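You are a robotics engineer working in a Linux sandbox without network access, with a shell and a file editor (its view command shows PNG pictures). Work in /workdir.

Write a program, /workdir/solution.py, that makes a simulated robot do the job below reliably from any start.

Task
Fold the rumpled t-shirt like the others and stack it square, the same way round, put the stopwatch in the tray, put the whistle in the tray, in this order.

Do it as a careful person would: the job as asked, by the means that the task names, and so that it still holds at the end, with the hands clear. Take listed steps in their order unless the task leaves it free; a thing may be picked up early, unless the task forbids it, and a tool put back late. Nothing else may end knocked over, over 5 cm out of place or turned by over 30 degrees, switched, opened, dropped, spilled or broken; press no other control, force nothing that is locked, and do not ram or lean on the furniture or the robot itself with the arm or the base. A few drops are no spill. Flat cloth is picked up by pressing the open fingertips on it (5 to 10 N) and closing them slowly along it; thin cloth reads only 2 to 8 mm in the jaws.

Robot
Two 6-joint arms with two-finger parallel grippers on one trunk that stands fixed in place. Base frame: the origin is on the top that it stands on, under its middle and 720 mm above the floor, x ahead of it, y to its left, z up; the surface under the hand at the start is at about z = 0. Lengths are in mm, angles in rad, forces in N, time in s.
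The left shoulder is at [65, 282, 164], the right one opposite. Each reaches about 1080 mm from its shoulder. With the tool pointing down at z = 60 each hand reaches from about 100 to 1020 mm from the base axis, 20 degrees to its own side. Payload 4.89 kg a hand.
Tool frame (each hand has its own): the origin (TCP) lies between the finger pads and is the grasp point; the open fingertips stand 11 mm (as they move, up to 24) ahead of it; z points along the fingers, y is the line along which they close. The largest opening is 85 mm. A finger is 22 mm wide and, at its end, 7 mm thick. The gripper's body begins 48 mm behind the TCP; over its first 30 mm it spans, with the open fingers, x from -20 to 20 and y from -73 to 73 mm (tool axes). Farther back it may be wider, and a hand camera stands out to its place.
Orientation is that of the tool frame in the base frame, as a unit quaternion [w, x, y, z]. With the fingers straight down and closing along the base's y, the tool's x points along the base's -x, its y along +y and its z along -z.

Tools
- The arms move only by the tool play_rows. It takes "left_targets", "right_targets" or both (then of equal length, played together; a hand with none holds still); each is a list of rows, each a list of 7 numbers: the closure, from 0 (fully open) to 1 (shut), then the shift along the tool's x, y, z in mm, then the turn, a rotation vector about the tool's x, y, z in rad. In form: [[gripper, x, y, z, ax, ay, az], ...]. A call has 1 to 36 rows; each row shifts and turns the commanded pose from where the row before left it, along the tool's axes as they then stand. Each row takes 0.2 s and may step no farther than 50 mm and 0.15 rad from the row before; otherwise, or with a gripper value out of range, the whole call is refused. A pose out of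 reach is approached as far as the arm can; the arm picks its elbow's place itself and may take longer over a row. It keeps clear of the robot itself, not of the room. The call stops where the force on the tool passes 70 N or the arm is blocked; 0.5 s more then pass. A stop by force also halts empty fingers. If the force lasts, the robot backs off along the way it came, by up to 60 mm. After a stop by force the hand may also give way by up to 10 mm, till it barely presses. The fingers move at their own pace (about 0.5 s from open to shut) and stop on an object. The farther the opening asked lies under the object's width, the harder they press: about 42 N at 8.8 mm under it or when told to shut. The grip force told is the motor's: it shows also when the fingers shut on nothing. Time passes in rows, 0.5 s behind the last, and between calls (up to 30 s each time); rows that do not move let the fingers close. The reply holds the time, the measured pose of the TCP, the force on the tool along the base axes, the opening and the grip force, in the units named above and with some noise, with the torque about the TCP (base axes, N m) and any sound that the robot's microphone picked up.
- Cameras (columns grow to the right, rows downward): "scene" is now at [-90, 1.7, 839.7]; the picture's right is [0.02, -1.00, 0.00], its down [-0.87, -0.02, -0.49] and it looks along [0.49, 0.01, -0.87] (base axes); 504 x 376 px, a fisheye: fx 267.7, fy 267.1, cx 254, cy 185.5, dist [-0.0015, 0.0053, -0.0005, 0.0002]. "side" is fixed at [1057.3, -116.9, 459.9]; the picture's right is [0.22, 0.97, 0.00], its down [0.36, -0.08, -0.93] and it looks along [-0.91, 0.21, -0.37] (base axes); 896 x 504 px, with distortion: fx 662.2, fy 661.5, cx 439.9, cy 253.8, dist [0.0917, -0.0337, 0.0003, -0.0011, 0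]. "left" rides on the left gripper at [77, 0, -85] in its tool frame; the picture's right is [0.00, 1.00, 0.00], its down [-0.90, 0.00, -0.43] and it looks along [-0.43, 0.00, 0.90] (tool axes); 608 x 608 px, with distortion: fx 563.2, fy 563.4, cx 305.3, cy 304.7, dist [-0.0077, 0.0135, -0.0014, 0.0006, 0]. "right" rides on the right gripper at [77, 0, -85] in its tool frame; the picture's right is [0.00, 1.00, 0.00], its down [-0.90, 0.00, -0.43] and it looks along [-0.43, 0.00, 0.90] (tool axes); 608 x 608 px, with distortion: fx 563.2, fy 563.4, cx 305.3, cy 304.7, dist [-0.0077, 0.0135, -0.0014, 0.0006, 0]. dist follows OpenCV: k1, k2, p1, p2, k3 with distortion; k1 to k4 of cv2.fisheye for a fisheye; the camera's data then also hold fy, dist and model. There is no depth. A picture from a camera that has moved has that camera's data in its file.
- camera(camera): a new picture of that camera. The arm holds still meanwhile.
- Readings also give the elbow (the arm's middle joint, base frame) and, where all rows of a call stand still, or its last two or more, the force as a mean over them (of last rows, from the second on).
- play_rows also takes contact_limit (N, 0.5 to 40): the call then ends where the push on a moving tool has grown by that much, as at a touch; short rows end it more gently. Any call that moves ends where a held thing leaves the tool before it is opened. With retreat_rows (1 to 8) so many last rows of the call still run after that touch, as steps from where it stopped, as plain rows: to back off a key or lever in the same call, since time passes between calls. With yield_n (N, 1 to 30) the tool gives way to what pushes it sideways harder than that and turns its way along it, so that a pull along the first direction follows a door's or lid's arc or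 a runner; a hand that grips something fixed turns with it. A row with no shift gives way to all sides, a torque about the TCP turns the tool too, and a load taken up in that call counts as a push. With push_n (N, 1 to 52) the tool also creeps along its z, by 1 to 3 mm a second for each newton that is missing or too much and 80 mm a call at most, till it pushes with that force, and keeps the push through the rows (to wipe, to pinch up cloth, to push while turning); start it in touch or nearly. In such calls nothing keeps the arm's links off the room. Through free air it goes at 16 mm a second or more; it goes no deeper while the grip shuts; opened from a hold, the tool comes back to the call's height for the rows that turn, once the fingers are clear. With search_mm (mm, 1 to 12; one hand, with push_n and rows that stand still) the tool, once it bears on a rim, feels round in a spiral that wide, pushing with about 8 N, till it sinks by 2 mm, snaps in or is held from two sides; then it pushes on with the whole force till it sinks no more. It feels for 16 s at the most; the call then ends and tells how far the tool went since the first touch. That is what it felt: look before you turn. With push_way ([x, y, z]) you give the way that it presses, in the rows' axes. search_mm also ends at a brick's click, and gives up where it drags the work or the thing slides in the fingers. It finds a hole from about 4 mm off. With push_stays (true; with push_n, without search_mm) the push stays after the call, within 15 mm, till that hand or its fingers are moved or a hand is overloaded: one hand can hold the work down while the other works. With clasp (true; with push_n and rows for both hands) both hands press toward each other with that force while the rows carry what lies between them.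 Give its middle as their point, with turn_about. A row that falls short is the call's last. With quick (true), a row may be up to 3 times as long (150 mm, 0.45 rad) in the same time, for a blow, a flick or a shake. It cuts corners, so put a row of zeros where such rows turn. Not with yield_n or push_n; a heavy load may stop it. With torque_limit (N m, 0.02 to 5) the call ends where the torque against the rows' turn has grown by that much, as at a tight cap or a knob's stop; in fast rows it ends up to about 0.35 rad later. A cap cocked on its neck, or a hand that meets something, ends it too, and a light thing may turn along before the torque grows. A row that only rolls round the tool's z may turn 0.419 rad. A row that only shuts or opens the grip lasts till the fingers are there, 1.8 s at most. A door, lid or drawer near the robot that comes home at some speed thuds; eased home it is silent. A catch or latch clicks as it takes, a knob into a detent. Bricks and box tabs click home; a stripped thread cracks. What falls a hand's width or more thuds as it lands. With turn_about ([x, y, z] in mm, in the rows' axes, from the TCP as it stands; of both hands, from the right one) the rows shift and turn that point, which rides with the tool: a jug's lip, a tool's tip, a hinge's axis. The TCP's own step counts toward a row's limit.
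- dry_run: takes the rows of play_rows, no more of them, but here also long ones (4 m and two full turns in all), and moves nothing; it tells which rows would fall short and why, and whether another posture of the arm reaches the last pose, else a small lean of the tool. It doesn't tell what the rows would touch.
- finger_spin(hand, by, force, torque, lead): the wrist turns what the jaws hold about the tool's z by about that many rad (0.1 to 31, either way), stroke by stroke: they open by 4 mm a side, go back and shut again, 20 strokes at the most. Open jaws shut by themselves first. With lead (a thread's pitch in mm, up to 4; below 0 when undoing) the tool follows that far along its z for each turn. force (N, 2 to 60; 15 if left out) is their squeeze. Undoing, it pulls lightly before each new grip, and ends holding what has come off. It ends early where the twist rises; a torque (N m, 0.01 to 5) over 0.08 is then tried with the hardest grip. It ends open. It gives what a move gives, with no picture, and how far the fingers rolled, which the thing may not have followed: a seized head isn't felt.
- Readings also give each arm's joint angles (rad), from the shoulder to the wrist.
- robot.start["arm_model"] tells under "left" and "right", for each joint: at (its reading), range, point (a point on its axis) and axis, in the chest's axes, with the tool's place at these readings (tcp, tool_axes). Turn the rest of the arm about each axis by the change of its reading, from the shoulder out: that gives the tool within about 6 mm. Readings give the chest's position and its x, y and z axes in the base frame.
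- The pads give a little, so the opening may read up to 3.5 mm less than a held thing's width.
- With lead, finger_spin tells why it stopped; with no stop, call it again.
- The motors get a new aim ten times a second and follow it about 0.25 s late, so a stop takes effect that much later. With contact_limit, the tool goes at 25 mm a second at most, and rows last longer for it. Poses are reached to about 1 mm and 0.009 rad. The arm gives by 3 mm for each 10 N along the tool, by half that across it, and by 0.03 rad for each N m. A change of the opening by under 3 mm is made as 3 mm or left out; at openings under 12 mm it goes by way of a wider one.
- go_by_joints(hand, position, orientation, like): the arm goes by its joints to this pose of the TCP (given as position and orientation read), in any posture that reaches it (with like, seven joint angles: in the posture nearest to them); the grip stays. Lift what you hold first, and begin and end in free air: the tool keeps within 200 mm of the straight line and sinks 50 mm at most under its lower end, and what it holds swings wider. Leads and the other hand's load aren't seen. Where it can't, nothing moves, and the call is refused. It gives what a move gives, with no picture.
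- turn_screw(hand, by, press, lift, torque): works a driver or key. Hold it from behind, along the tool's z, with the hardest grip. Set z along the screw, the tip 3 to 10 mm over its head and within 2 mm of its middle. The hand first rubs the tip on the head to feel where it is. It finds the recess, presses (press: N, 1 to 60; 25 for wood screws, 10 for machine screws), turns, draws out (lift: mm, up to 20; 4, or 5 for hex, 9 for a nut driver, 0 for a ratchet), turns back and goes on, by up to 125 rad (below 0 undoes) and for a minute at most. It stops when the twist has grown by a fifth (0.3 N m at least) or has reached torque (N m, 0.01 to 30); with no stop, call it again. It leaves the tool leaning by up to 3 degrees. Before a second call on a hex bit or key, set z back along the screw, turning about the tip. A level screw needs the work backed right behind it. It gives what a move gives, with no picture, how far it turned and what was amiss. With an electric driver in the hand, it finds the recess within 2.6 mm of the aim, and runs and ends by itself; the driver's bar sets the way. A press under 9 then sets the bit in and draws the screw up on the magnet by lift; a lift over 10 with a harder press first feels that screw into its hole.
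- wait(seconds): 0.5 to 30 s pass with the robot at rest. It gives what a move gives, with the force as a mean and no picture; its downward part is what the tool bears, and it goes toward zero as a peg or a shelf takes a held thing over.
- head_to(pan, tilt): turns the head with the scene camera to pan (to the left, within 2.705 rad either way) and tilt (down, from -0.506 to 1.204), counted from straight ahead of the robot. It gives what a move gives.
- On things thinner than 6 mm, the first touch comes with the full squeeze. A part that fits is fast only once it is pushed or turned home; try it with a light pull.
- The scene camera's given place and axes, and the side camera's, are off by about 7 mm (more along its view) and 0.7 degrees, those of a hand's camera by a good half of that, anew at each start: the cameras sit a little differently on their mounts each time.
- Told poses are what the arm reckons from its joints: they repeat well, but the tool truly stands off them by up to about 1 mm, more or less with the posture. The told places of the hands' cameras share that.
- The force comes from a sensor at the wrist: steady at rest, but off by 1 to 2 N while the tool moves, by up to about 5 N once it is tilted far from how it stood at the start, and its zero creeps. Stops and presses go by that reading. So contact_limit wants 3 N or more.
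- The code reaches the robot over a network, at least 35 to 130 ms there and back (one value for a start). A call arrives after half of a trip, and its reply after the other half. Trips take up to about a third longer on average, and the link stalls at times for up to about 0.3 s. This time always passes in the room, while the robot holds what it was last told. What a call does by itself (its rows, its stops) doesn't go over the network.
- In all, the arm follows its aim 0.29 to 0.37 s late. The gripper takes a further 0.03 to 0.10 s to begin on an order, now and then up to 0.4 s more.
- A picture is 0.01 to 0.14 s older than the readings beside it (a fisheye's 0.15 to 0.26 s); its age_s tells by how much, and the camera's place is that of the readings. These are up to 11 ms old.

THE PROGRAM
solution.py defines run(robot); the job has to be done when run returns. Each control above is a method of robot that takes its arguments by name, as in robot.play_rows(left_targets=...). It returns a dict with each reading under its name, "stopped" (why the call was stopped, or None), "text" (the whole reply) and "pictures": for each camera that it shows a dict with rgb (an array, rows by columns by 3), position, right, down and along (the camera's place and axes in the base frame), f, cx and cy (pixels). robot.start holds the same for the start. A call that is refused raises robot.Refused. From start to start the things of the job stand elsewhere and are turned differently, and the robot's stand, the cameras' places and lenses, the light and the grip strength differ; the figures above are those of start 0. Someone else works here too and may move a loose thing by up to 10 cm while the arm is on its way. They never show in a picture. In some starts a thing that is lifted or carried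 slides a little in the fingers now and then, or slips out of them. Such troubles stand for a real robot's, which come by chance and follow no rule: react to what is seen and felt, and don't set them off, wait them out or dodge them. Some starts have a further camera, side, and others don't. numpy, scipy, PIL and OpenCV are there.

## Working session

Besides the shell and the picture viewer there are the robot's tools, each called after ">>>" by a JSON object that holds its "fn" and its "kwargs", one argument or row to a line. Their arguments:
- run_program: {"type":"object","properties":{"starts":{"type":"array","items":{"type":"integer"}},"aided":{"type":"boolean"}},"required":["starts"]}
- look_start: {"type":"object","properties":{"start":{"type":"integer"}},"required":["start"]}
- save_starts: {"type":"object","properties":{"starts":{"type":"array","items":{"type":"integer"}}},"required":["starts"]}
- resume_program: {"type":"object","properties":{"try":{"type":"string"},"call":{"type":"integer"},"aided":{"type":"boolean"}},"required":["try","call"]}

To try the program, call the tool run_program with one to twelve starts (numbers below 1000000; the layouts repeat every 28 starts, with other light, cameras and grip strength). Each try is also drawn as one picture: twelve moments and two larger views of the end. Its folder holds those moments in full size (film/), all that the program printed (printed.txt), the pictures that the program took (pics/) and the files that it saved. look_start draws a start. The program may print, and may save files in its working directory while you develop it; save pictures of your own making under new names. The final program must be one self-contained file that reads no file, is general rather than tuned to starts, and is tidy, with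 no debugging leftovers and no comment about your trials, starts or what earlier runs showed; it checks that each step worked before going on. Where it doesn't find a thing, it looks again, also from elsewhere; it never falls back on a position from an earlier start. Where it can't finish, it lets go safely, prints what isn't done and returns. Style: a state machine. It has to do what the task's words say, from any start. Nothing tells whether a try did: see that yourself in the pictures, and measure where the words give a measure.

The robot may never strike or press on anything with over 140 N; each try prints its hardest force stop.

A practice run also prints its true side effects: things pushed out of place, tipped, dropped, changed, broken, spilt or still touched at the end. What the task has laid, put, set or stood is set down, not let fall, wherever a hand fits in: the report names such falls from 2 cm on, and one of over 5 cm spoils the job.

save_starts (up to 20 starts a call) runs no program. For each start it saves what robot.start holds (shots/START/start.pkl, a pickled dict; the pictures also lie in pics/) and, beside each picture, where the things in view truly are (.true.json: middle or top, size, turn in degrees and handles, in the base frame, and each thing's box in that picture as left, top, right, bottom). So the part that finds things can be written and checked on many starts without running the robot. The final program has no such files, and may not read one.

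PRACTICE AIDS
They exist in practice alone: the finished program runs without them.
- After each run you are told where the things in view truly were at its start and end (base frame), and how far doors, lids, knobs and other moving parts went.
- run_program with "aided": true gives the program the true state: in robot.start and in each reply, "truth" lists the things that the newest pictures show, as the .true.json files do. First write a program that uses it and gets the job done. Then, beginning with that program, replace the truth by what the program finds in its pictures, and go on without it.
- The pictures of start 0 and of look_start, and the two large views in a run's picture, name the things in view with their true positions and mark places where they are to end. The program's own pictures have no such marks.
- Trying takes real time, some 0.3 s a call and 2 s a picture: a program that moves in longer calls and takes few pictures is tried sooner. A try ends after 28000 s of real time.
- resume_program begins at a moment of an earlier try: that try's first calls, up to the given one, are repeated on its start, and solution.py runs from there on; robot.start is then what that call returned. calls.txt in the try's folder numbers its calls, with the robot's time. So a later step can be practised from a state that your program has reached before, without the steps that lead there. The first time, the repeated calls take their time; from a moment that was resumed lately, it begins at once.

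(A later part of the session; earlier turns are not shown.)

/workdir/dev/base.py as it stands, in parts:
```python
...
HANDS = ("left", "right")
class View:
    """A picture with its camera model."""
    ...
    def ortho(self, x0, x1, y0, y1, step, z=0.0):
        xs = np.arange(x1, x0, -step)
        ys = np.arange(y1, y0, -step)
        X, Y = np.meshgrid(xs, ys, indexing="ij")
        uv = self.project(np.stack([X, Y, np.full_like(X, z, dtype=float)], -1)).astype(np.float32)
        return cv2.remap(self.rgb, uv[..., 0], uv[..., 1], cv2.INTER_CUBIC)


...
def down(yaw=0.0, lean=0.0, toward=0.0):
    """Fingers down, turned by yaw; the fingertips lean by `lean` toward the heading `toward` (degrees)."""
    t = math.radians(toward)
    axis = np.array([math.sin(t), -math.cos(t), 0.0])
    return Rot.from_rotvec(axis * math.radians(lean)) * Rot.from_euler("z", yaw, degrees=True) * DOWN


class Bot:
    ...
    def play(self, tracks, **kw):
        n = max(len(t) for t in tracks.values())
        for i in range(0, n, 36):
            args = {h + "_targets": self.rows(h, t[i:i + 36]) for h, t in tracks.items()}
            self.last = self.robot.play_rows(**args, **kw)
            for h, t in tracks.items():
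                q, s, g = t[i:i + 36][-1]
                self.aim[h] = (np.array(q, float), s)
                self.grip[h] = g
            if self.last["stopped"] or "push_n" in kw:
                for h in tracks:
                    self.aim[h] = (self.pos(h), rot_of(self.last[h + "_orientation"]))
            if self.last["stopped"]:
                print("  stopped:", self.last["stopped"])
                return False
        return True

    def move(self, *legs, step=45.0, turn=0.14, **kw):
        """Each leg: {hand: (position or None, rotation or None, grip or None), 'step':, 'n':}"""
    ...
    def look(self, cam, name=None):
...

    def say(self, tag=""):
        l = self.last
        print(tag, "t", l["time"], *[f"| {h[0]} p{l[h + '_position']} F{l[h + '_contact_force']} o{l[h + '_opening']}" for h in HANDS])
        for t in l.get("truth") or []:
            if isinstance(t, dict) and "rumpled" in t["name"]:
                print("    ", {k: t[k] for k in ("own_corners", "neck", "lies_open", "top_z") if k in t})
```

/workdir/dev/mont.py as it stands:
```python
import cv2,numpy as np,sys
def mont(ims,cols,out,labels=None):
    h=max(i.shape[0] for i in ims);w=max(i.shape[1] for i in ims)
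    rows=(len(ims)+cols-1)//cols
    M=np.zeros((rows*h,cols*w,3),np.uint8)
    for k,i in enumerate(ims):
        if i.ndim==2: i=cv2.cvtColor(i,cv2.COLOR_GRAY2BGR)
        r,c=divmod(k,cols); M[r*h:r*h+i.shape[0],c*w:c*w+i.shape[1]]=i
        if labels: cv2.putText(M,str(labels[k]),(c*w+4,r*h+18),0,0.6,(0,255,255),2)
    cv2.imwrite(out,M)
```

>>> {"fn": "run_program", "kwargs": {
  "starts": [0,3,8,18],
  "aided": true
}}

```text
start 0: the program ran to its end; ended at 55 s after 32 calls; force stops 0; side effects: none; picture: runs/004_start0/film.png
truly, at the start (base frame, mm): rumpled team t-shirt middle [376.0, -319.0, 26.0], its own corners (two of the hem, then the upper outer ends) [[434.0, -306.0, 6.0], [400.0, -348.0, 2.0], [372.0, -285.0, 1.0], [353.0, -464.0, 7.0]], the middle of its top edge [330.0, -350.0, 2.0], 21% lying open; stopwatch middle [206.0, 53.0, 10.0], turned 140.0 degrees; match tray top [214.0, 258.0, 4.0], turned -89.0 degrees; whistle middle [421.0, 385.0, 9.0], turned -13.0 degrees; folded team t-shirt middle [493.0, 163.0, 31.0], turned 107.0 degrees; folded team t-shirt middle [484.0, 150.0, 10.0], turned 104.0 degrees; tray middle [214.0, 258.0, 15.0], turned -89.0 degrees
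truly, at the end (base frame, mm): rumpled team t-shirt middle [539.0, -252.0, 6.0], its own corners (two of the hem, then the upper outer ends) [[529.0, -179.0, 2.0], [620.0, 13.0, 2.0], [303.0, -139.0, 9.0], [632.0, -538.0, 21.0]], the middle of its top edge [416.0, -398.0, 2.0], 69% lying open; stopwatch middle [206.0, 53.0, 10.0], turned 140.0 degrees; match tray top [214.0, 258.0, 4.0], turned -89.0 degrees; whistle middle [421.0, 385.0, 9.0], turned -13.0 degrees; folded team t-shirt middle [493.0, 163.0, 31.0], turned 107.0 degrees
orners': [[516.0, -75.0, 240.0], [496.0, 36.0, 407.0], [457.0, -59.0, 73.0], [481.0, -427.0, 443.0]], 'neck': [487.0, -313.0, 192.0], 'lies_open': 0.21, 'top_z': 451.0}
stretch t 40.0 | l p[480.1, 32.0, 445.2] F[0.3, -1.1, -0.8] o4.8 | r p[481.5, -413.1, 446.6] F[0.2, -0.9, -0.5] o3.2
     {'own_corners': [[504.0, -72.0, 243.0], [497.0, 50.0, 406.0], [455.0, -54.0, 77.0], [481.0, -427.0, 443.0]], 'neck': [488.0, -307.0, 194.0], 'lies_open': 0.2, 'top_z': 450.0}
stretch t 41.0 | l p[480.1, 46.9, 445.6] F[0.1, -1.7, -0.3] o4.8 | r p[481.5, -413.0, 446.6] F[0.2, -0.4, -0.6] o3.2
     {'own_corners': [[499.0, -69.0, 249.0], [497.0, 65.0, 407.0], [458.0, -46.0, 79.0], [481.0, -427.0, 443.0]], 'neck': [480.0, -301.0, 195.0], 'lies_open': 0.18, 'top_z': 450.0}
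stretch t 42.0 | l p[480.4, 62.2, 445.4] F[-0.5, -2.1, 0.1] o4.8 | r p[481.5, -412.9, 446.6] F[0.2, 0.1, -0.7] o3.2
     {'own_corners': [[515.0, -65.0, 255.0], [497.0, 80.0, 407.0], [458.0, -39.0, 84.0], [481.0, -427.0, 443.0]], 'neck': [482.0, -293.0, 198.0], 'lies_open': 0.18, 'top_z': 450.0}
stretch t 43.0 | l p[479.6, 76.7, 445.1] F[0.1, -3.0, -0.4] o4.8 | r p[481.5, -412.8, 446.6] F[0.2, 0.9, -0.5] o3.2
     {'own_corners': [[517.0, -59.0, 261.0], [496.0, 94.0, 404.0], [461.0, -32.0, 89.0], [481.0, -427.0, 443.0]], 'neck': [483.0, -286.0, 200.0], 'lies_open': 0.18, 'top_z': 450.0}
stretch t 44.0 | l p[480.1, 91.9, 445.8] F[-0.1, -3.7, -0.1] o4.8 | r p[481.6, -412.6, 446.6] F[0.3, 1.9, -0.3] o3.2
     {'own_corners': [[520.0, -53.0, 268.0], [494.0, 111.0, 404.0], [465.0, -25.0, 95.0], [481.0, -427.0, 443.0]], 'neck': [485.0, -279.0, 204.0], 'lies_open': 0.18, 'top_z': 450.0}
stretch t 45.0 | l p[479.7, 106.3, 445.1] F[-0.5, -4.4, -0.4] o4.8 | r p[481.6, -412.2, 446.6] F[0.1, 3.1, -0.6] o3.2
     {'own_corners': [[524.0, -46.0, 274.0], [494.0, 130.0, 401.0], [465.0, -18.0, 102.0], [481.0, -426.0, 443.0]], 'neck': [484.0, -271.0, 209.0], 'lies_open': 0.17, 'top_z': 450.0}
   TRUTH {'own_corners': [[523.0, -46.0, 274.0], [494.0, 130.0, 401.0], [464.0, -18.0, 102.0], [481.0, -426.0, 443.0]], 'neck': [484.0, -271.0, 209.0], 'lies_open': 0.17, 'top_z': 450.0}
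   TRUTH {'own_corners': [[531.0, -164.0, 2.0], [611.0, 5.0, 4.0], [300.0, -141.0, 9.0], [618.0, -543.0, 51.0]], 'neck': [420.0, -394.0, 2.0], 'lies_open': 0.68, 'top_z': 60.0}
   TRUTH {'own_corners': [[529.0, -179.0, 2.0], [620.0, 13.0, 2.0], [303.0, -139.0, 9.0], [632.0, -538.0, 21.0]], 'neck': [416.0, -398.0, 2.0], 'lies_open': 0.69, 'top_z': 33.0}

start 3: the program ran to its end; ended at 54 s after 27 calls; force stops 0; side effects: none; picture: runs/004_start3/film.png
truly, at the start (base frame, mm): rumpled team t-shirt middle [352.0, -155.0, 26.0], its own corners (two of the hem, then the upper outer ends) [[405.0, -128.0, 6.0], [382.0, -177.0, 2.0], [339.0, -123.0, 1.0], [365.0, -301.0, 7.0]], the middle of its top edge [315.0, -197.0, 2.0], 21% lying open; stopwatch middle [95.0, 99.0, 10.0], turned 172.0 degrees; match tray top [246.0, 340.0, 4.0], turned 88.0 degrees; whistle middle [397.0, 486.0, 9.0], turned -125.0 degrees; folded team t-shirt middle [526.0, 261.0, 31.0], turned 93.0 degrees; folded team t-shirt middle [517.0, 256.0, 10.0], turned 90.0 degrees
truly, at the end (base frame, mm): rumpled team t-shirt middle [570.0, -158.0, 9.0], its own corners (two of the hem, then the upper outer ends) [[448.0, -125.0, 4.0], [606.0, 12.0, 9.0], [414.0, 2.0, 3.0], [654.0, -446.0, 2.0]], the middle of its top edge [463.0, -267.0, 3.0], 49% lying open; stopwatch middle [95.0, 99.0, 10.0], turned 172.0 degrees; match tray top [246.0, 340.0, 4.0], turned 88.0 degrees; whistle middle [397.0, 486.0, 9.0], turned -125.0 degrees
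23.0, 1.0], [364.0, -297.0, 21.0]], 'neck': [315.0, -197.0, 2.0], 'lies_open': 0.2, 'top_z': 81.0}
up t 18.5 | l p[176.4, 779.6, 305.6] F[0.0, 0.0, -0.4] o85.1 | r p[482.5, -148.6, 796.4] F[-1.4, 0.0, -0.1] o5.3
     {'own_corners': [[490.0, -89.0, 419.0], [535.0, -144.0, 258.0], [455.0, -128.0, 298.0], [490.0, -158.0, 787.0]], 'neck': [522.0, -187.0, 551.0], 'lies_open': 0.12, 'top_z': 798.0}
   TRUTH {'own_corners': [[482.0, -78.0, 421.0], [544.0, -133.0, 257.0], [451.0, -118.0, 298.0], [490.0, -158.0, 787.0]], 'neck': [523.0, -180.0, 549.0], 'lies_open': 0.13, 'top_z': 798.0}
hang 543.0 1
   TRUTH {'own_corners': [[440.0, -221.0, 16.0], [519.0, -137.0, 2.0], [438.0, -158.0, 1.0], [480.0, -494.0, 255.0]], 'neck': [435.0, -403.0, 2.0], 'lies_open': 0.31, 'top_z': 255.0}
down t 36.9 | l p[519.8, -162.4, 23.9] F[0.4, 0.9, 7.3] o59.7 | r p[480.1, -479.2, 260.0] F[-0.3, 0.7, -0.6] o5.0
     {'own_corners': [[440.0, -221.0, 16.0], [519.0, -137.0, 1.0], [438.0, -158.0, 1.0], [480.0, -493.0, 255.0]], 'neck': [435.0, -403.0, 2.0], 'lies_open': 0.3, 'top_z': 255.0}
pinched t 39.5 | l p[520.2, -162.4, 29.1] F[1.8, -0.3, 6.9] o7.9 | r p[480.1, -479.2, 260.0] F[-0.5, 0.8, -0.7] o5.0
     {'own_corners': [[445.0, -218.0, 12.0], [513.0, -133.0, 1.0], [445.0, -156.0, 1.0], [480.0, -493.0, 255.0]], 'neck': [433.0, -400.0, 3.0], 'lies_open': 0.26, 'top_z': 255.0}
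stretch t 43.4 | l p[479.7, 14.7, 447.6] F[0.5, -2.0, -0.4] o7.9 | r p[481.2, -421.8, 446.7] F[-0.3, 2.0, -0.8] o5.0
     {'own_corners': [[479.0, -84.0, 232.0], [471.0, 42.0, 411.0], [456.0, 41.0, 214.0], [480.0, -436.0, 442.0]], 'neck': [467.0, -228.0, 246.0], 'lies_open': 0.15, 'top_z': 449.0}
stretch t 44.5 | l p[479.6, 29.6, 447.0] F[0.2, -4.1, -0.7] o7.9 | r p[480.9, -421.6, 446.6] F[-0.2, 3.1, -1.0] o5.0
     {'own_corners': [[478.0, -79.0, 236.0], [471.0, 56.0, 410.0], [452.0, 43.0, 214.0], [480.0, -436.0, 442.0]], 'neck': [461.0, -221.0, 255.0], 'lies_open': 0.15, 'top_z': 448.0}
   TRUTH {'own_corners': [[478.0, -79.0, 236.0], [472.0, 56.0, 410.0], [454.0, 43.0, 214.0], [479.0, -436.0, 442.0]], 'neck': [460.0, -221.0, 255.0], 'lies_open': 0.15, 'top_z': 448.0}
   TRUTH {'own_corners': [[448.0, -125.0, 4.0], [609.0, 7.0, 22.0], [415.0, 1.0, 4.0], [617.0, -478.0, 52.0]], 'neck': [462.0, -269.0, 2.0], 'lies_open': 0.45, 'top_z': 59.0}
   TRUTH {'own_corners': [[448.0, -125.0, 4.0], [606.0, 12.0, 9.0], [414.0, 2.0, 3.0], [654.0, -446.0, 2.0]], 'neck': [463.0, -267.0, 3.0], 'lies_open': 0.49, 'top_z': 38.0}

start 8: the program ran to its end; ended at 65 s after 37 calls; force stops 0; side effects: none; picture: runs/004_start8/film.png
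truly, at the start (base frame, mm): rumpled team t-shirt middle [429.0, -142.0, 26.0], its own corners (two of the hem, then the upper outer ends) [[482.0, -115.0, 6.0], [459.0, -164.0, 2.0], [416.0, -110.0, 1.0], [441.0, -288.0, 7.0]], the middle of its top edge [392.0, -184.0, 2.0], 20% lying open; stopwatch middle [207.0, 412.0, 10.0], turned -94.0 degrees; match tray top [220.0, 114.0, 4.0], turned 24.0 degrees; whistle middle [359.0, 460.0, 9.0], turned -14.0 degrees; folded team t-shirt middle [524.0, 279.0, 31.0], turned 96.0 degrees; tray middle [220.0, 114.0, 15.0], turned 24.0 degrees; folded team t-shirt middle [511.0, 270.0, 10.0], turned 94.0 degrees
truly, at the end (base frame, mm): rumpled team t-shirt middle [468.0, -48.0, 19.0], its own corners (two of the hem, then the upper outer ends) [[484.0, 9.0, 2.0], [644.0, -4.0, 2.0], [400.0, 52.0, 9.0], [426.0, -37.0, 1.0]], the middle of its top edge [307.0, -22.0, 2.0], 28% lying open; stopwatch middle [207.0, 412.0, 10.0], turned -94.0 degrees; match tray top [220.0, 114.0, 4.0], turned 24.0 degrees; whistle middle [359.0, 460.0, 9.0], turned -14.0 degrees
[0.0, -0.1, -0.3] o0.0
     {'own_corners': [[494.0, 135.0, 222.0], [502.0, 107.0, 383.0], [402.0, 116.0, 184.0], [511.0, 3.0, 25.0]], 'neck': [428.0, 102.0, 117.0], 'lies_open': 0.11, 'top_z': 454.0}
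stretch t 51.0 | l p[477.8, 104.4, 446.6] F[0.2, -0.3, -0.8] o7.8 | r p[481.0, -417.5, 447.1] F[0.1, 0.4, -0.5] o0.0
     {'own_corners': [[509.0, 151.0, 222.0], [503.0, 123.0, 383.0], [406.0, 132.0, 182.0], [505.0, 16.0, 25.0]], 'neck': [430.0, 126.0, 118.0], 'lies_open': 0.11, 'top_z': 454.0}
stretch t 51.9 | l p[478.1, 119.3, 446.8] F[-1.0, -0.4, -0.7] o7.8 | r p[481.0, -417.5, 447.1] F[0.7, 0.2, -0.3] o0.0
     {'own_corners': [[510.0, 167.0, 223.0], [503.0, 138.0, 383.0], [410.0, 149.0, 182.0], [511.0, 43.0, 24.0]], 'neck': [428.0, 149.0, 120.0], 'lies_open': 0.11, 'top_z': 454.0}
stretch t 52.9 | l p[477.9, 134.0, 447.5] F[-0.1, -0.2, -0.5] o7.8 | r p[481.0, -417.5, 447.1] F[0.3, 0.1, -0.5] o0.0
     {'own_corners': [[518.0, 180.0, 224.0], [502.0, 152.0, 384.0], [413.0, 169.0, 182.0], [512.0, 65.0, 24.0]], 'neck': [428.0, 169.0, 121.0], 'lies_open': 0.11, 'top_z': 455.0}
stretch t 53.8 | l p[478.3, 149.3, 446.7] F[0.1, 0.3, -0.8] o7.8 | r p[481.0, -417.5, 447.1] F[0.3, -0.1, -0.3] o0.0
     {'own_corners': [[521.0, 194.0, 223.0], [503.0, 167.0, 383.0], [416.0, 186.0, 181.0], [511.0, 81.0, 23.0]], 'neck': [430.0, 186.0, 121.0], 'lies_open': 0.1, 'top_z': 454.0}
stretch t 54.7 | l p[477.7, 164.3, 447.2] F[0.6, -0.9, -0.1] o7.8 | r p[481.0, -417.5, 447.1] F[0.5, 0.1, -0.4] o0.0
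     {'own_corners': [[520.0, 210.0, 224.0], [503.0, 183.0, 384.0], [415.0, 201.0, 182.0], [510.0, 97.0, 24.0]], 'neck': [429.0, 202.0, 122.0], 'lies_open': 0.1, 'top_z': 454.0}
stretch t 55.7 | l p[477.9, 178.8, 447.3] F[0.3, -0.1, -0.6] o7.8 | r p[481.0, -417.5, 447.1] F[0.5, 0.3, 0.0] o0.0
     {'own_corners': [[520.0, 225.0, 224.0], [503.0, 197.0, 384.0], [416.0, 215.0, 182.0], [511.0, 111.0, 24.0]], 'neck': [430.0, 217.0, 121.0], 'lies_open': 0.1, 'top_z': 454.0}
   TRUTH {'own_corners': [[539.0, 219.0, 225.0], [503.0, 197.0, 384.0], [427.0, 216.0, 179.0], [523.0, 122.0, 25.0]], 'neck': [429.0, 219.0, 122.0], 'lies_open': 0.1, 'top_z': 454.0}
   TRUTH {'own_corners': [[484.0, 9.0, 2.0], [640.0, -5.0, 2.0], [402.0, 51.0, 11.0], [427.0, -37.0, 1.0]], 'neck': [308.0, -22.0, 2.0], 'lies_open': 0.27, 'top_z': 67.0}
   TRUTH {'own_corners': [[484.0, 9.0, 2.0], [644.0, -4.0, 2.0], [400.0, 52.0, 9.0], [426.0, -37.0, 1.0]], 'neck': [307.0, -22.0, 2.0], 'lies_open': 0.28, 'top_z': 49.0}

start 18: the program ran to its end; ended at 56 s after 28 calls; force stops 0; side effects: none; picture: runs/004_start18/film.png
truly, at the start (base frame, mm): rumpled team t-shirt middle [391.0, -221.0, 26.0], its own corners (two of the hem, then the upper outer ends) [[439.0, -187.0, 6.0], [424.0, -238.0, 2.0], [374.0, -191.0, 1.0], [424.0, -363.0, 7.0]], the middle of its top edge [360.0, -268.0, 2.0], 20% lying open; stopwatch middle [106.0, -5.0, 10.0], turned -117.0 degrees; match tray top [193.0, 209.0, 4.0], turned -67.0 degrees; whistle middle [319.0, 437.0, 9.0], turned -57.0 degrees; folded team t-shirt middle [512.0, 204.0, 31.0], turned 102.0 degrees
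truly, at the end (base frame, mm): rumpled team t-shirt middle [561.0, -179.0, 10.0], its own corners (two of the hem, then the upper outer ends) [[495.0, -135.0, 2.0], [650.0, 3.0, 2.0], [382.0, -57.0, 1.0], [649.0, -429.0, 1.0]], the middle of its top edge [447.0, -298.0, 5.0], 56% lying open; stopwatch middle [106.0, -5.0, 10.0], turned -117.0 degrees; match tray top [193.0, 209.0, 4.0], turned -67.0 degrees; whistle middle [319.0, 437.0, 9.0], turned -57.0 degrees
98.0], [493.0, -161.0, 788.0]], 'neck': [529.0, -179.0, 548.0], 'lies_open': 0.14, 'top_z': 798.0}
   TRUTH {'own_corners': [[472.0, -112.0, 418.0], [543.0, -127.0, 256.0], [452.0, -135.0, 297.0], [493.0, -161.0, 788.0]], 'neck': [530.0, -175.0, 547.0], 'lies_open': 0.14, 'top_z': 798.0}
hang 544.0 1
   TRUTH {'own_corners': [[432.0, -252.0, 10.0], [533.0, -109.0, 2.0], [433.0, -165.0, 1.0], [482.0, -495.0, 255.0]], 'neck': [489.0, -419.0, 7.0], 'lies_open': 0.29, 'top_z': 256.0}
down t 33.8 | l p[532.1, -135.3, 23.6] F[-1.2, 0.8, 7.6] o60.0 | r p[480.0, -480.2, 260.5] F[-0.2, 0.5, -0.3] o3.5
     {'own_corners': [[431.0, -252.0, 10.0], [533.0, -110.0, 1.0], [433.0, -166.0, 1.0], [483.0, -495.0, 255.0]], 'neck': [489.0, -419.0, 6.0], 'lies_open': 0.29, 'top_z': 256.0}
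pinched t 42.0 | l p[532.9, -135.4, 30.4] F[0.2, -0.2, 7.0] o8.0 | r p[480.1, -480.2, 260.5] F[-0.2, 0.6, -0.4] o3.5
     {'own_corners': [[434.0, -249.0, 7.0], [548.0, -111.0, 2.0], [436.0, -165.0, 1.0], [483.0, -495.0, 255.0]], 'neck': [487.0, -419.0, 5.0], 'lies_open': 0.27, 'top_z': 256.0}
stretch t 45.6 | l p[479.1, 13.8, 446.1] F[-0.4, -1.6, -0.4] o7.2 | r p[481.4, -424.0, 446.8] F[0.0, 1.4, 0.0] o3.5
     {'own_corners': [[509.0, -93.0, 237.0], [501.0, 27.0, 409.0], [460.0, -2.0, 147.0], [481.0, -439.0, 441.0]], 'neck': [479.0, -271.0, 215.0], 'lies_open': 0.18, 'top_z': 445.0}
stretch t 46.5 | l p[478.8, 28.4, 446.7] F[0.0, -2.1, 0.0] o7.2 | r p[481.5, -423.8, 446.7] F[0.1, 2.1, -0.4] o3.5
     {'own_corners': [[511.0, -87.0, 242.0], [501.0, 41.0, 410.0], [460.0, 2.0, 148.0], [481.0, -439.0, 441.0]], 'neck': [477.0, -263.0, 220.0], 'lies_open': 0.18, 'top_z': 445.0}
stretch t 47.4 | l p[479.6, 44.0, 447.2] F[-0.2, -3.5, 0.2] o7.2 | r p[481.5, -423.5, 446.7] F[-0.3, 3.3, -0.2] o3.5
     {'own_corners': [[511.0, -80.0, 247.0], [502.0, 57.0, 410.0], [461.0, 5.0, 152.0], [481.0, -438.0, 441.0]], 'neck': [475.0, -254.0, 227.0], 'lies_open': 0.18, 'top_z': 446.0}
   TRUTH {'own_corners': [[510.0, -80.0, 247.0], [502.0, 57.0, 411.0], [462.0, 4.0, 152.0], [481.0, -438.0, 441.0]], 'neck': [475.0, -254.0, 227.0], 'lies_open': 0.18, 'top_z': 446.0}
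   TRUTH {'own_corners': [[496.0, -137.0, 2.0], [640.0, -6.0, 16.0], [382.0, -57.0, 1.0], [618.0, -496.0, 50.0]], 'neck': [448.0, -298.0, 4.0], 'lies_open': 0.54, 'top_z': 56.0}
   TRUTH {'own_corners': [[495.0, -135.0, 2.0], [650.0, 3.0, 2.0], [382.0, -57.0, 1.0], [649.0, -429.0, 1.0]], 'neck': [447.0, -298.0, 5.0], 'lies_open': 0.56, 'top_z': 37.0}
```

```bash
cd /workdir; ls -l --time-style=full-iso runs/*/solution.py runs/*/printed.txt | cut -c30-
```

```text
3 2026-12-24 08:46:31.225472821 +0000 runs/003_start0/printed.txt
8 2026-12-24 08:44:44.651515723 +0000 runs/003_start0/solution.py
4 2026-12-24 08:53:39.232513405 +0000 runs/004_start0/printed.txt
1 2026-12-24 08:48:30.292234534 +0000 runs/004_start0/solution.py
5 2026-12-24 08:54:18.256609587 +0000 runs/004_start18/printed.txt
1 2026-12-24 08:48:33.324528293 +0000 runs/004_start18/solution.py
7 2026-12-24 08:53:39.326675362 +0000 runs/004_start3/printed.txt
1 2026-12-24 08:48:31.010122437 +0000 runs/004_start3/solution.py
7 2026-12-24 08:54:50.798683653 +0000 runs/004_start8/printed.txt
1 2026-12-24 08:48:31.173909674 +0000 runs/004_start8/solution.py
```

```bash
cd /workdir; cat > dev/show.py <<'E'
import sys,glob,pickle
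sys.path.insert(0,'/workdir/dev')
from mont import *
def load(run,pat='p0*'):
    fs=sorted(glob.glob(f'/workdir/runs/{run}/{pat}.pkl'))
    return [pickle.load(open(f,'rb')) for f in fs]
def fit(im,h):
    return cv2.resize(im,None,fx=h/im.shape[0],fy=h/im.shape[0],interpolation=cv2.INTER_AREA)
E
python3 -c "
import sys;sys.path.insert(0,'dev')
from show import *
from base import *
ims=[]
for r in ('004_start0','004_start3','004_start18'):
    P=load(r)
    g=lambda i:P[i]['pic']['rgb'][...,::-1]
    ims+=[fit(g(1)[:,60:436],380),fit(g(4),380),fit(g(6)[:,60:436],380),fit(g(9),380),fit(g(10),380)]
mont(ims,5,'v/a.png')
"; grep -v own_c runs/004_start8/printed.txt | head -12; grep -v own_c runs/004_start0/printed.txt | head -8; cat runs/004_start0/calls.txt | tr '\n' ';'
```

```text
down t 6.0 | l p[239.0, 912.9, 279.3] F[0.1, 0.0, -0.1] o85.2 | r p[439.5, -270.0, 18.4] F[-0.2, 0.4, 1.6] o71.6
pinched t 13.7 | l p[238.9, 912.9, 279.3] F[-0.1, 0.1, 0.2] o85.2 | r p[441.3, -269.7, 25.9] F[1.5, 1.5, 7.1] o5.9
up t 18.2 | l p[239.0, 912.9, 279.4] F[0.0, -0.1, 0.1] o85.2 | r p[482.4, -148.0, 796.9] F[-1.7, 1.7, -6.2] o5.6
hang 539.0 1
down t 34.3 | l p[534.2, -143.5, 23.2] F[-0.5, 0.8, 8.5] o60.8 | r p[480.2, -478.5, 256.8] F[0.0, 0.8, -0.6] o5.3
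pinched t 41.6 | l p[534.5, -143.9, 29.2] F[-0.3, 0.1, 8.2] o8.4 | r p[480.2, -478.5, 256.8] F[-0.1, 0.6, -0.4] o5.3
stretch t 45.3 | l p[477.7, 14.0, 447.2] F[0.9, -0.6, -0.3] o7.8 | r p[481.2, -417.3, 447.1] F[-0.1, 0.8, -0.5] o5.3
stretch t 46.2 | l p[478.1, 28.0, 446.7] F[-0.3, -2.4, -0.6] o7.8 | r p[481.2, -417.1, 447.1] F[0.1, 1.6, -0.2] o5.3
stretch t 47.2 | l p[478.1, 43.1, 447.1] F[0.5, -3.2, -0.6] o7.8 | r p[481.2, -416.9, 447.0] F[0.1, 2.4, -0.3] o5.3
  stopped: stopped in row 1 (right hand): the held thing left the tool; the commanded pose is now the measured one
stretch t 48.2 | l p[478.0, 59.1, 446.8] F[0.3, -0.5, 0.2] o7.8 | r p[481.0, -417.4, 447.1] F[0.3, 0.2, -0.5] o0.0
stretch t 49.1 | l p[477.9, 74.0, 446.7] F[-0.7, -0.5, -1.0] o7.8 | r p[481.0, -417.5, 447.1] F[0.2, 0.4, -0.1] o0.0
down t 6.8 | l p[473.3, 301.1, 361.5] F[-0.1, 0.0, 0.0] o85.1 | r p[355.5, -446.2, 18.6] F[0.0, -0.2, 1.5] o70.4
pinched t 9.6 | l p[473.3, 301.1, 361.5] F[0.0, 0.0, -0.1] o85.1 | r p[356.0, -446.5, 26.3] F[0.6, -1.3, 8.9] o3.2
up t 14.4 | l p[473.4, 301.2, 361.5] F[0.1, -0.1, 0.0] o85.1 | r p[482.8, -149.5, 797.1] F[1.3, -2.4, 0.6] o3.2
hang 534.0 1
down t 27.9 | l p[544.7, -127.2, 21.6] F[-0.5, -0.4, 2.3] o59.5 | r p[480.4, -479.0, 250.4] F[-0.3, 0.4, -0.5] o3.2
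pinched t 35.3 | l p[544.6, -127.5, 26.6] F[0.3, -0.2, 6.2] o4.8 | r p[480.4, -479.0, 250.5] F[0.0, 0.5, -0.4] o3.2
stretch t 39.0 | l p[480.3, 17.5, 445.9] F[-0.2, -0.7, -0.4] o4.8 | r p[481.5, -413.0, 446.6] F[0.1, -1.0, -0.5] o3.2
stretch t 40.0 | l p[480.1, 32.0, 445.2] F[0.3, -1.1, -0.8] o4.8 | r p[481.5, -413.1, 446.6] F[0.2, -0.9, -0.5] o3.2
1 1.4 s head_to;2 5.4 s play_rows;3 6.8 s play_rows;4 9.6 s play_rows;5 14.4 s play_rows;6 14.5 s camera;7 14.6 s camera;8 19.6 s play_rows;9 19.8 s camera;10 19.9 s camera;11 22.7 s play_rows;12 22.9 s camera;13 26.5 s play_rows;14 27.9 s play_rows;15 35.3 s play_rows;16 38.0 s play_rows;17 39.0 s play_rows;18 40.0 s play_rows;19 41.0 s play_rows;20 42.0 s play_rows;21 43.0 s play_rows;22 44.0 s play_rows;23 45.0 s play_rows;24 45.1 s camera;25 45.3 s camera;26 49.9 s play_rows;27 50.0 s camera;28 50.1 s camera;29 54.7 s play_rows;30 54.9 s camera;31 55.0 s camera;32 55.1 s camera;
```

View /workdir/v/a.png

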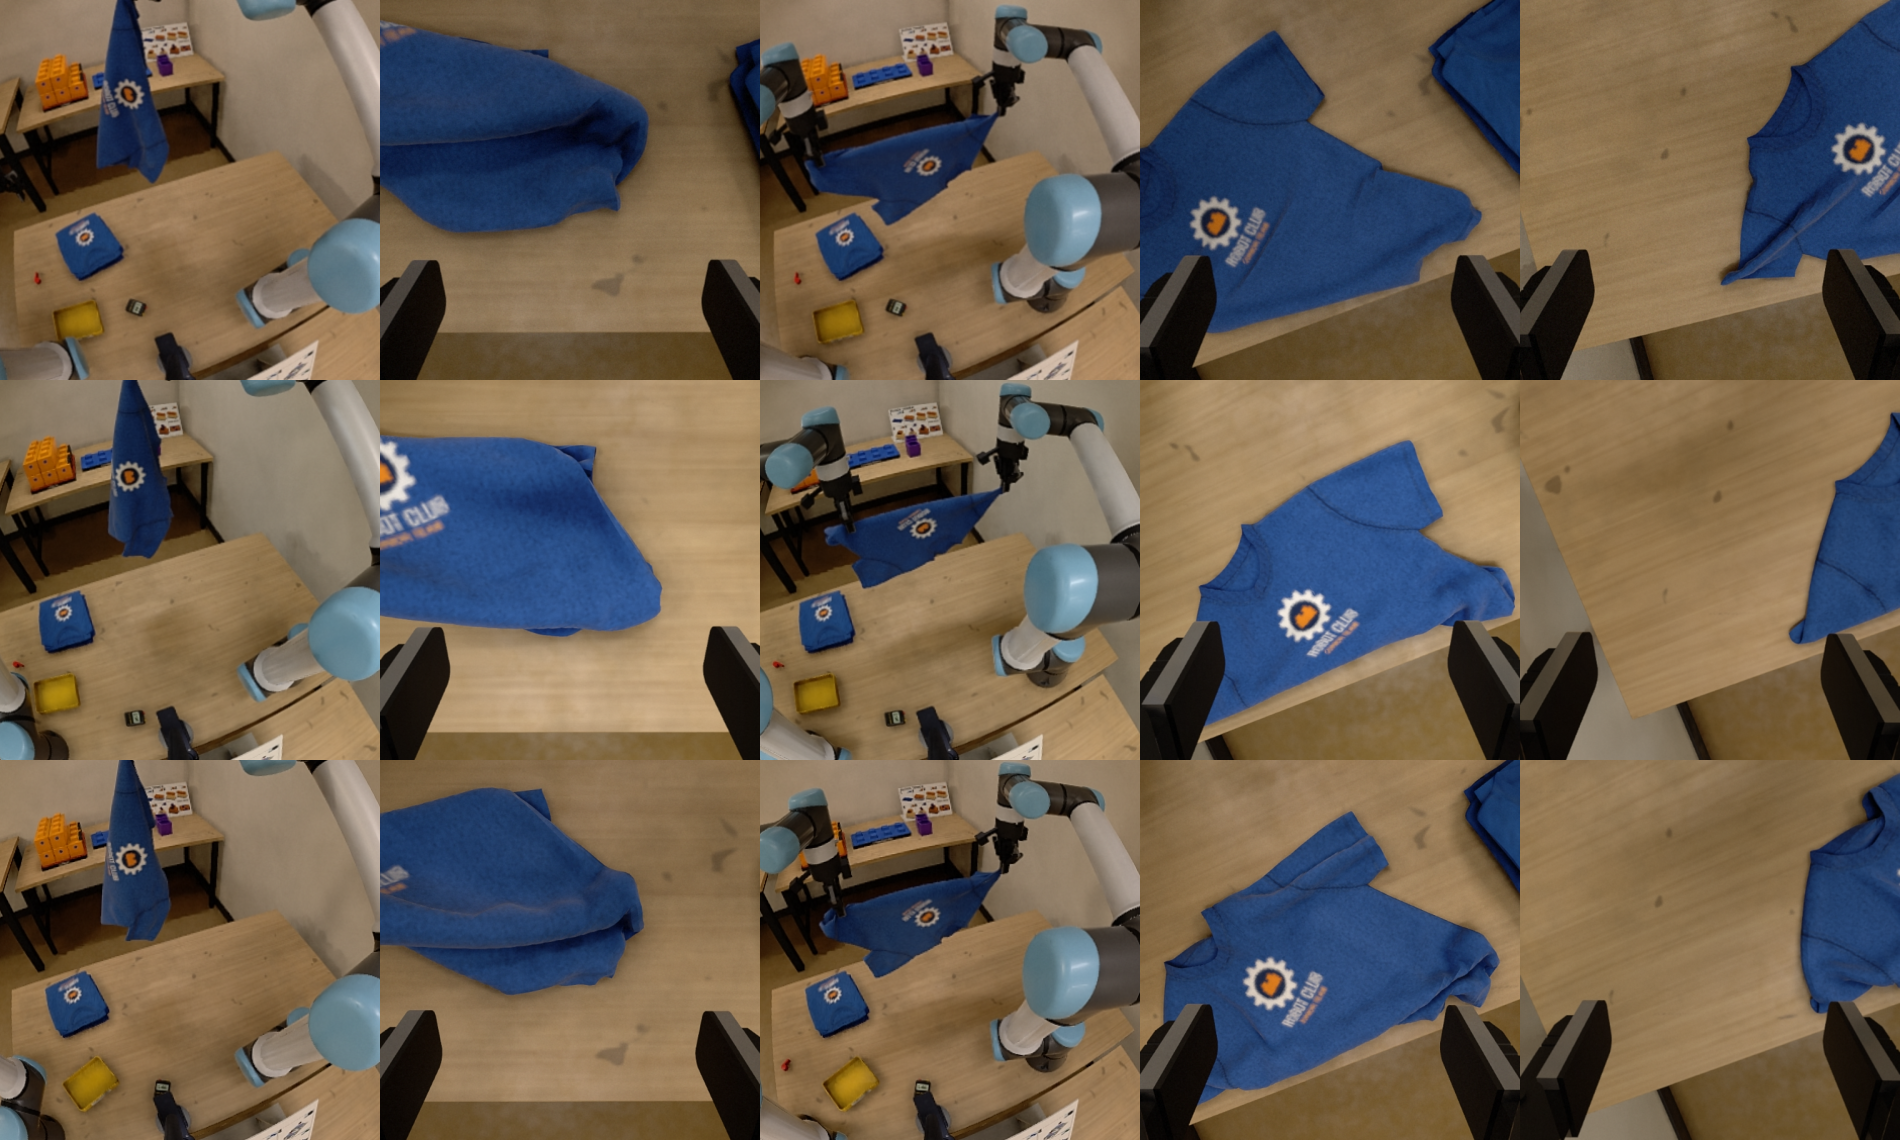

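```bash
cd /workdir; cat >> dev/show.py <<'E'
def grid(o,x1,y1,step,d=50):
    o=np.ascontiguousarray(o)
    for x in range(-1000,1001,d):
        r=int(round((x1-x)/step))
        if 0<=r<o.shape[0]:
            o[r,::3]=255; cv2.putText(o,str(x),(2,r-2),0,0.4,(0,255,255),1)
    for y in range(-1000,1001,d):
        c=int(round((y1-y)/step))
        if 0<=c<o.shape[1]:
            o[::3,c]=255; cv2.putText(o,str(y),(c+2,12),0,0.4,(0,255,255),1)
    return o
E
python3 -c "
import sys;sys.path.insert(0,'dev')
from show import *
from base import *
P=load('004_start0')
a=View(P[9]['pic']).ortho(250,700,-620,60,0.6,5);b=View(P[10]['pic']).ortho(250,700,-620,60,0.6,5)
a[:,650:]=b[:,650:]
cv2.imwrite('v/a.png',grid(np.clip(a[...,::-1]*1.5,0,255).astype(np.uint8),700,60,0.6))
"
```

```text
(no output)
```

View /workdir/v/a.png

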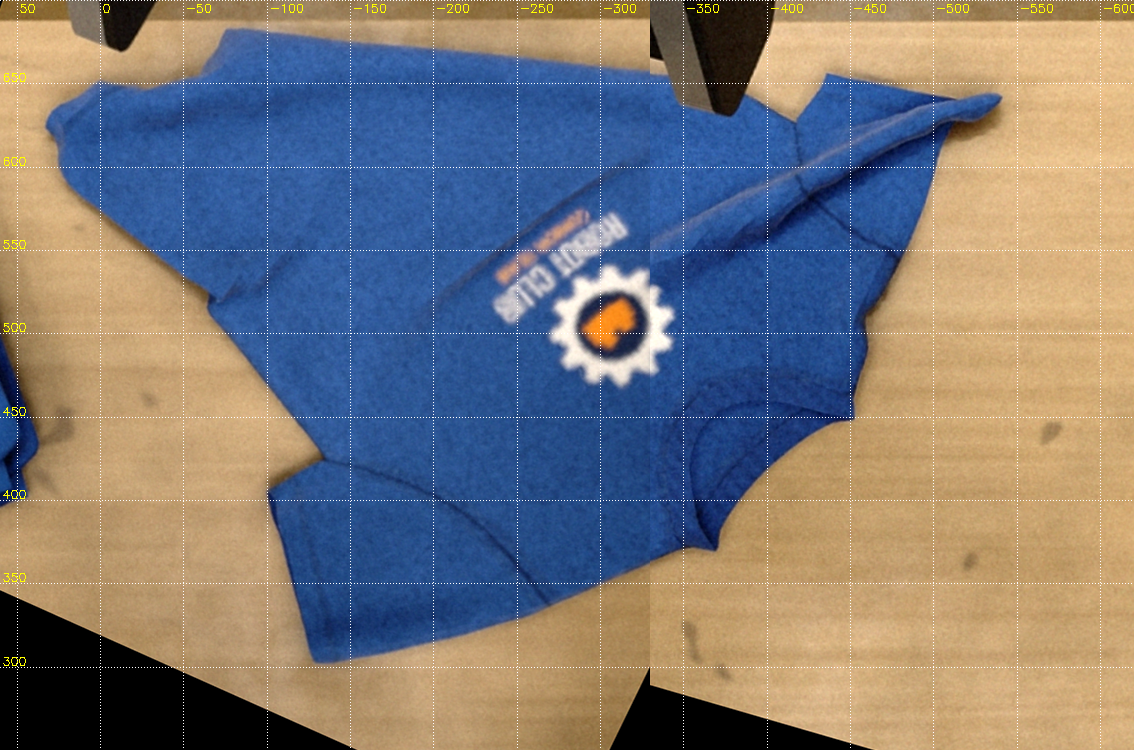

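```bash
cd /workdir; python3 - <<'E'
s=open('dev/base.py').read()
i=s.index('    def say(')
s=s[:i]+'''    def say(self, tag=""):
        l = self.last
        log(tag, "t", l["time"], *[f"| {h[0]} p{np.round(l[h + '_position'],1).tolist()} F{l[h + '_contact_force']} o{l[h + '_opening']}" for h in HANDS])


def log(*a):
    with open("log.txt", "a") as f:
        print(*a, file=f)
'''
s=s.replace('print("  stopped:"','log("  stopped:"')
open('dev/base.py','w').write(s)
E
cat > dev/ex.py <<'E'

def shirt(b):
    t = b.truth or []
    s = [x for x in t if "rumpled" in x["name"]]
    if s: log("   TRUTH", {k: s[0][k] for k in ("own_corners", "neck", "lies_open", "top_z")})
    return s[0] if s else None

def tip_ahead(o):
    return 24 - 56.8 + math.sqrt(57.15**2 - (o / 2 - 6)**2)

def wrap(a, period=360):
    return (a + period / 2) % period - period / 2

def heading(v):
    return math.degrees(math.atan2(v[1], v[0]))

def unit(a):
    return np.array([math.cos(math.radians(a)), math.sin(math.radians(a))])

def tcp(p, z, r, o=0):
    """TCP for the fingertips' middle over p with their lowest edge at z."""
    M = r.as_matrix()
    return np.array([p[0], p[1], z + 9 * abs(M[2, 0]) + (o / 2 + 7) * abs(M[2, 1])]) - tip_ahead(o) * M[:, 2]

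def pinch(b, spots, o=45, z=0.0, top=12):
    at = lambda zz, oo: {h: (tcp(p, zz, r, oo), r, 1 - oo / 85) for h, (p, r) in spots.items()}
    b.move(at(80, o), at(top + z, o), {**at(z, o), "n": 2})
    b.say("down")
    b.move(*[at(z + 0.4 * k, o * (1 - k / 5)) for k in range(1, 6)], {**at(z + 2.5, 0), "n": 2})
    b.say("pinched")

CAM = down(0, 25.5, 180)
E
cat > dev/e3.py <<'E'

def run(robot):
    b = Bot(robot)
    N = np.array([409., -410]); a = unit(47); l = unit(137)
    pl = N + 125 * l + (41 + 10) * a
    pr = N - 125 * l + (41 + 25) * a
    pinch(b, {"left": (pl, down(-43, 15, -43)), "right": (pr, down(-43))}, o=45)
    span = np.linalg.norm(pl - pr)
    def both(x, z, y=-280, g=None, ll=20):
        rl, rr = down(-90, ll, -90), down(-90)
        return {"left": (tcp([x, y + span / 2], z, rl), rl, g), "right": (tcp([x, y - span / 2], z, rr), rr, g)}
    b.move({h: (b.aim[h][0] + [10, 30, 200],) for h in HANDS}, both(450, 500))
    b.say("up")
    b.last = robot.head_to(pan=-0.4, tilt=0.95)
    b.look("scene"); b.look("side"); shirt(b)
    b.move(both(270, 490), both(270, 440))
    b.look("side"); shirt(b)
    b.move({**both(340, 330), "step": 30}, {**both(660, 25), "step": 30}, both(665, 6))
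    b.say("laid")
    b.look("side"); b.look("scene"); shirt(b)
    b.move({**both(665, 7, g=0.5), "n": 2}, both(665, 100), {"left": ([440, -100, 420], down(-60, 10, 120), 0), "right": ([440, -450, 420], CAM, 0)})
    b.look("left"); b.look("right"); b.look("scene"); shirt(b)
E
cat dev/base.py dev/kin.py dev/ex.py dev/e3.py > solution.py
```

```text
(no output)
```

>>> {"fn": "resume_program", "kwargs": {
  "try": "004_start0",
  "call": 32,
  "aided": true
}}

```text
start 0: the program ran to its end; ended at 80 s after 15 calls; force stops 0; side effects: none; picture: runs/005_start0/film.png
truly, at the start (base frame, mm): rumpled team t-shirt middle [376.0, -319.0, 26.0], its own corners (two of the hem, then the upper outer ends) [[434.0, -306.0, 6.0], [400.0, -348.0, 2.0], [372.0, -285.0, 1.0], [353.0, -464.0, 7.0]], the middle of its top edge [330.0, -350.0, 2.0], 21% lying open; stopwatch middle [206.0, 53.0, 10.0], turned 140.0 degrees; match tray top [214.0, 258.0, 4.0], turned -89.0 degrees; whistle middle [421.0, 385.0, 9.0], turned -13.0 degrees; folded team t-shirt middle [493.0, 163.0, 31.0], turned 107.0 degrees; folded team t-shirt middle [484.0, 150.0, 10.0], turned 104.0 degrees; tray middle [214.0, 258.0, 15.0], turned -89.0 degrees
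truly, at the end (base frame, mm): rumpled team t-shirt middle [500.0, -287.0, 6.0], its own corners (two of the hem, then the upper outer ends) [[274.0, -435.0, 2.0], [293.0, -144.0, 1.0], [569.0, -107.0, 1.0], [563.0, -463.0, 16.0]], the middle of its top edge [644.0, -278.0, 28.0], 77% lying open; stopwatch middle [206.0, 53.0, 10.0], turned 140.0 degrees; match tray top [214.0, 258.0, 4.0], turned -89.0 degrees; whistle middle [421.0, 385.0, 9.0], turned -13.0 degrees
```

```bash
cd /workdir; cat > dev/last.py <<'E'
import sys,os
sys.path.insert(0,'/workdir/dev')
from show import *
r=sys.argv[1] if len(sys.argv)>1 and sys.argv[1]!='-' else sorted(os.listdir('/workdir/runs'))[-1]
H=int(sys.argv[2]) if len(sys.argv)>2 else 380
P=load(r)
if len(sys.argv)>3: P=[P[int(i)] for i in sys.argv[3].split(',')]
ims=[]
for p in P:
    im=p['pic']['rgb'][...,::-1]
    if im.shape[1]==504: im=im[:,64:440]
    if im.shape[1]==896: im=im[:,:600]
    ims.append(np.clip(fit(im,H)*1.3,0,255).astype(np.uint8))
rows=[[]]
for im in ims:
    if sum(i.shape[1] for i in rows[-1])+im.shape[1]>1750: rows.append([])
    rows[-1].append(im)
mont([np.hstack(x) for x in rows],1,'/workdir/v/a.png')
print(r)
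E
python3 dev/last.py; cat runs/$(ls runs | tail -1)/log.txt
```

```text
005_start0
down t 58.7 | l p[348.5, -284.0, 26.0] F[-1.4, -0.1, 3.9] o45.4 | r p[544.9, -447.9, 24.2] F[-1.3, 0.4, 7.2] o45.4
pinched t 62.2 | l p[348.5, -283.4, 28.7] F[-0.2, -0.6, 1.5] o2.6 | r p[544.9, -447.5, 27.2] F[0.2, -0.8, 2.6] o3.5
up t 65.6 | l p[450.8, -146.3, 525.5] F[-0.5, -0.5, -0.6] o2.6 | r p[450.2, -405.2, 523.8] F[0.5, 0.1, -0.1] o3.5
   TRUTH {'own_corners': [[474.0, -435.0, 94.0], [486.0, -142.0, 69.0], [465.0, -58.0, 397.0], [409.0, -456.0, 413.0]], 'neck': [426.0, -280.0, 478.0], 'lies_open': 0.12, 'top_z': 517.0}
   TRUTH {'own_corners': [[322.0, -438.0, 37.0], [331.0, -141.0, 12.0], [324.0, -103.0, 331.0], [231.0, -456.0, 352.0]], 'neck': [246.0, -281.0, 418.0], 'lies_open': 0.16, 'top_z': 457.0}
laid t 74.4 | l p[664.8, -145.9, 32.0] F[-1.1, -1.7, 1.5] o2.6 | r p[663.5, -406.1, 31.1] F[-0.3, -1.2, 3.6] o3.5
   TRUTH {'own_corners': [[274.0, -435.0, 2.0], [293.0, -144.0, 1.0], [570.0, -107.0, 1.0], [565.0, -462.0, 16.0]], 'neck': [638.0, -280.0, 20.0], 'lies_open': 0.76, 'top_z': 47.0}
   TRUTH {'own_corners': [[274.0, -435.0, 2.0], [293.0, -144.0, 1.0], [569.0, -107.0, 1.0], [563.0, -463.0, 16.0]], 'neck': [644.0, -278.0, 28.0], 'lies_open': 0.77, 'top_z': 44.0}
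```

View /workdir/v/a.png

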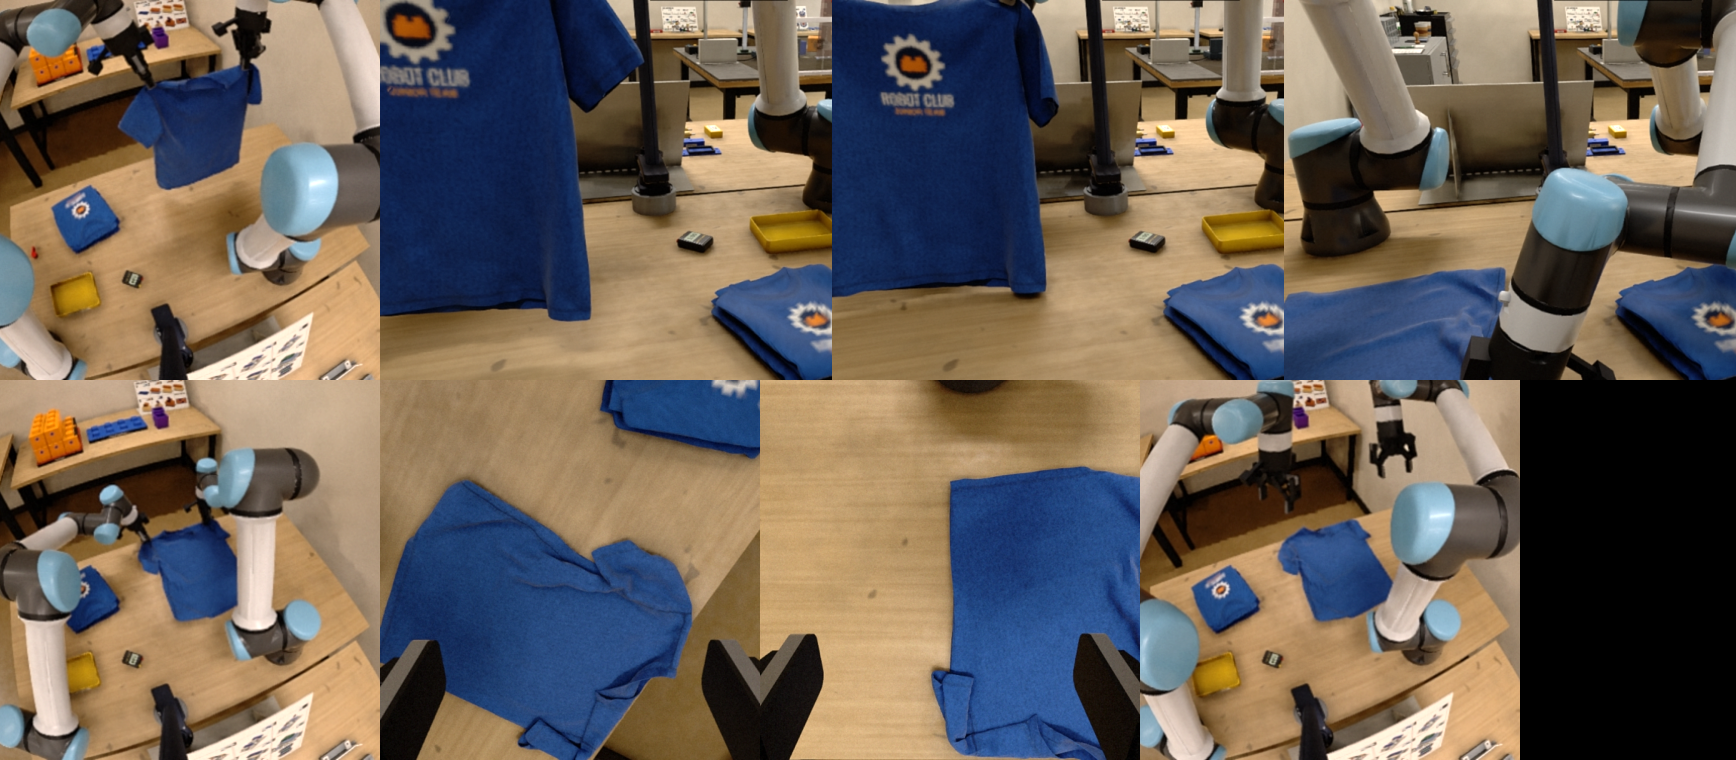

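```bash
cd /workdir; python3 -c "
import sys;sys.path.insert(0,'dev')
from show import *
from base import *
P=load('005_start0')
a=View(P[5]['pic']).ortho(220,720,-560,0,0.6,5);b=View(P[6]['pic']).ortho(220,720,-560,0,0.6,5)
a[:,560:]=b[:,560:]
cv2.imwrite('v/a.png',grid(np.clip(a[...,::-1]*1.6,0,255).astype(np.uint8),720,0,0.6))
"
```

```text
(no output)
```

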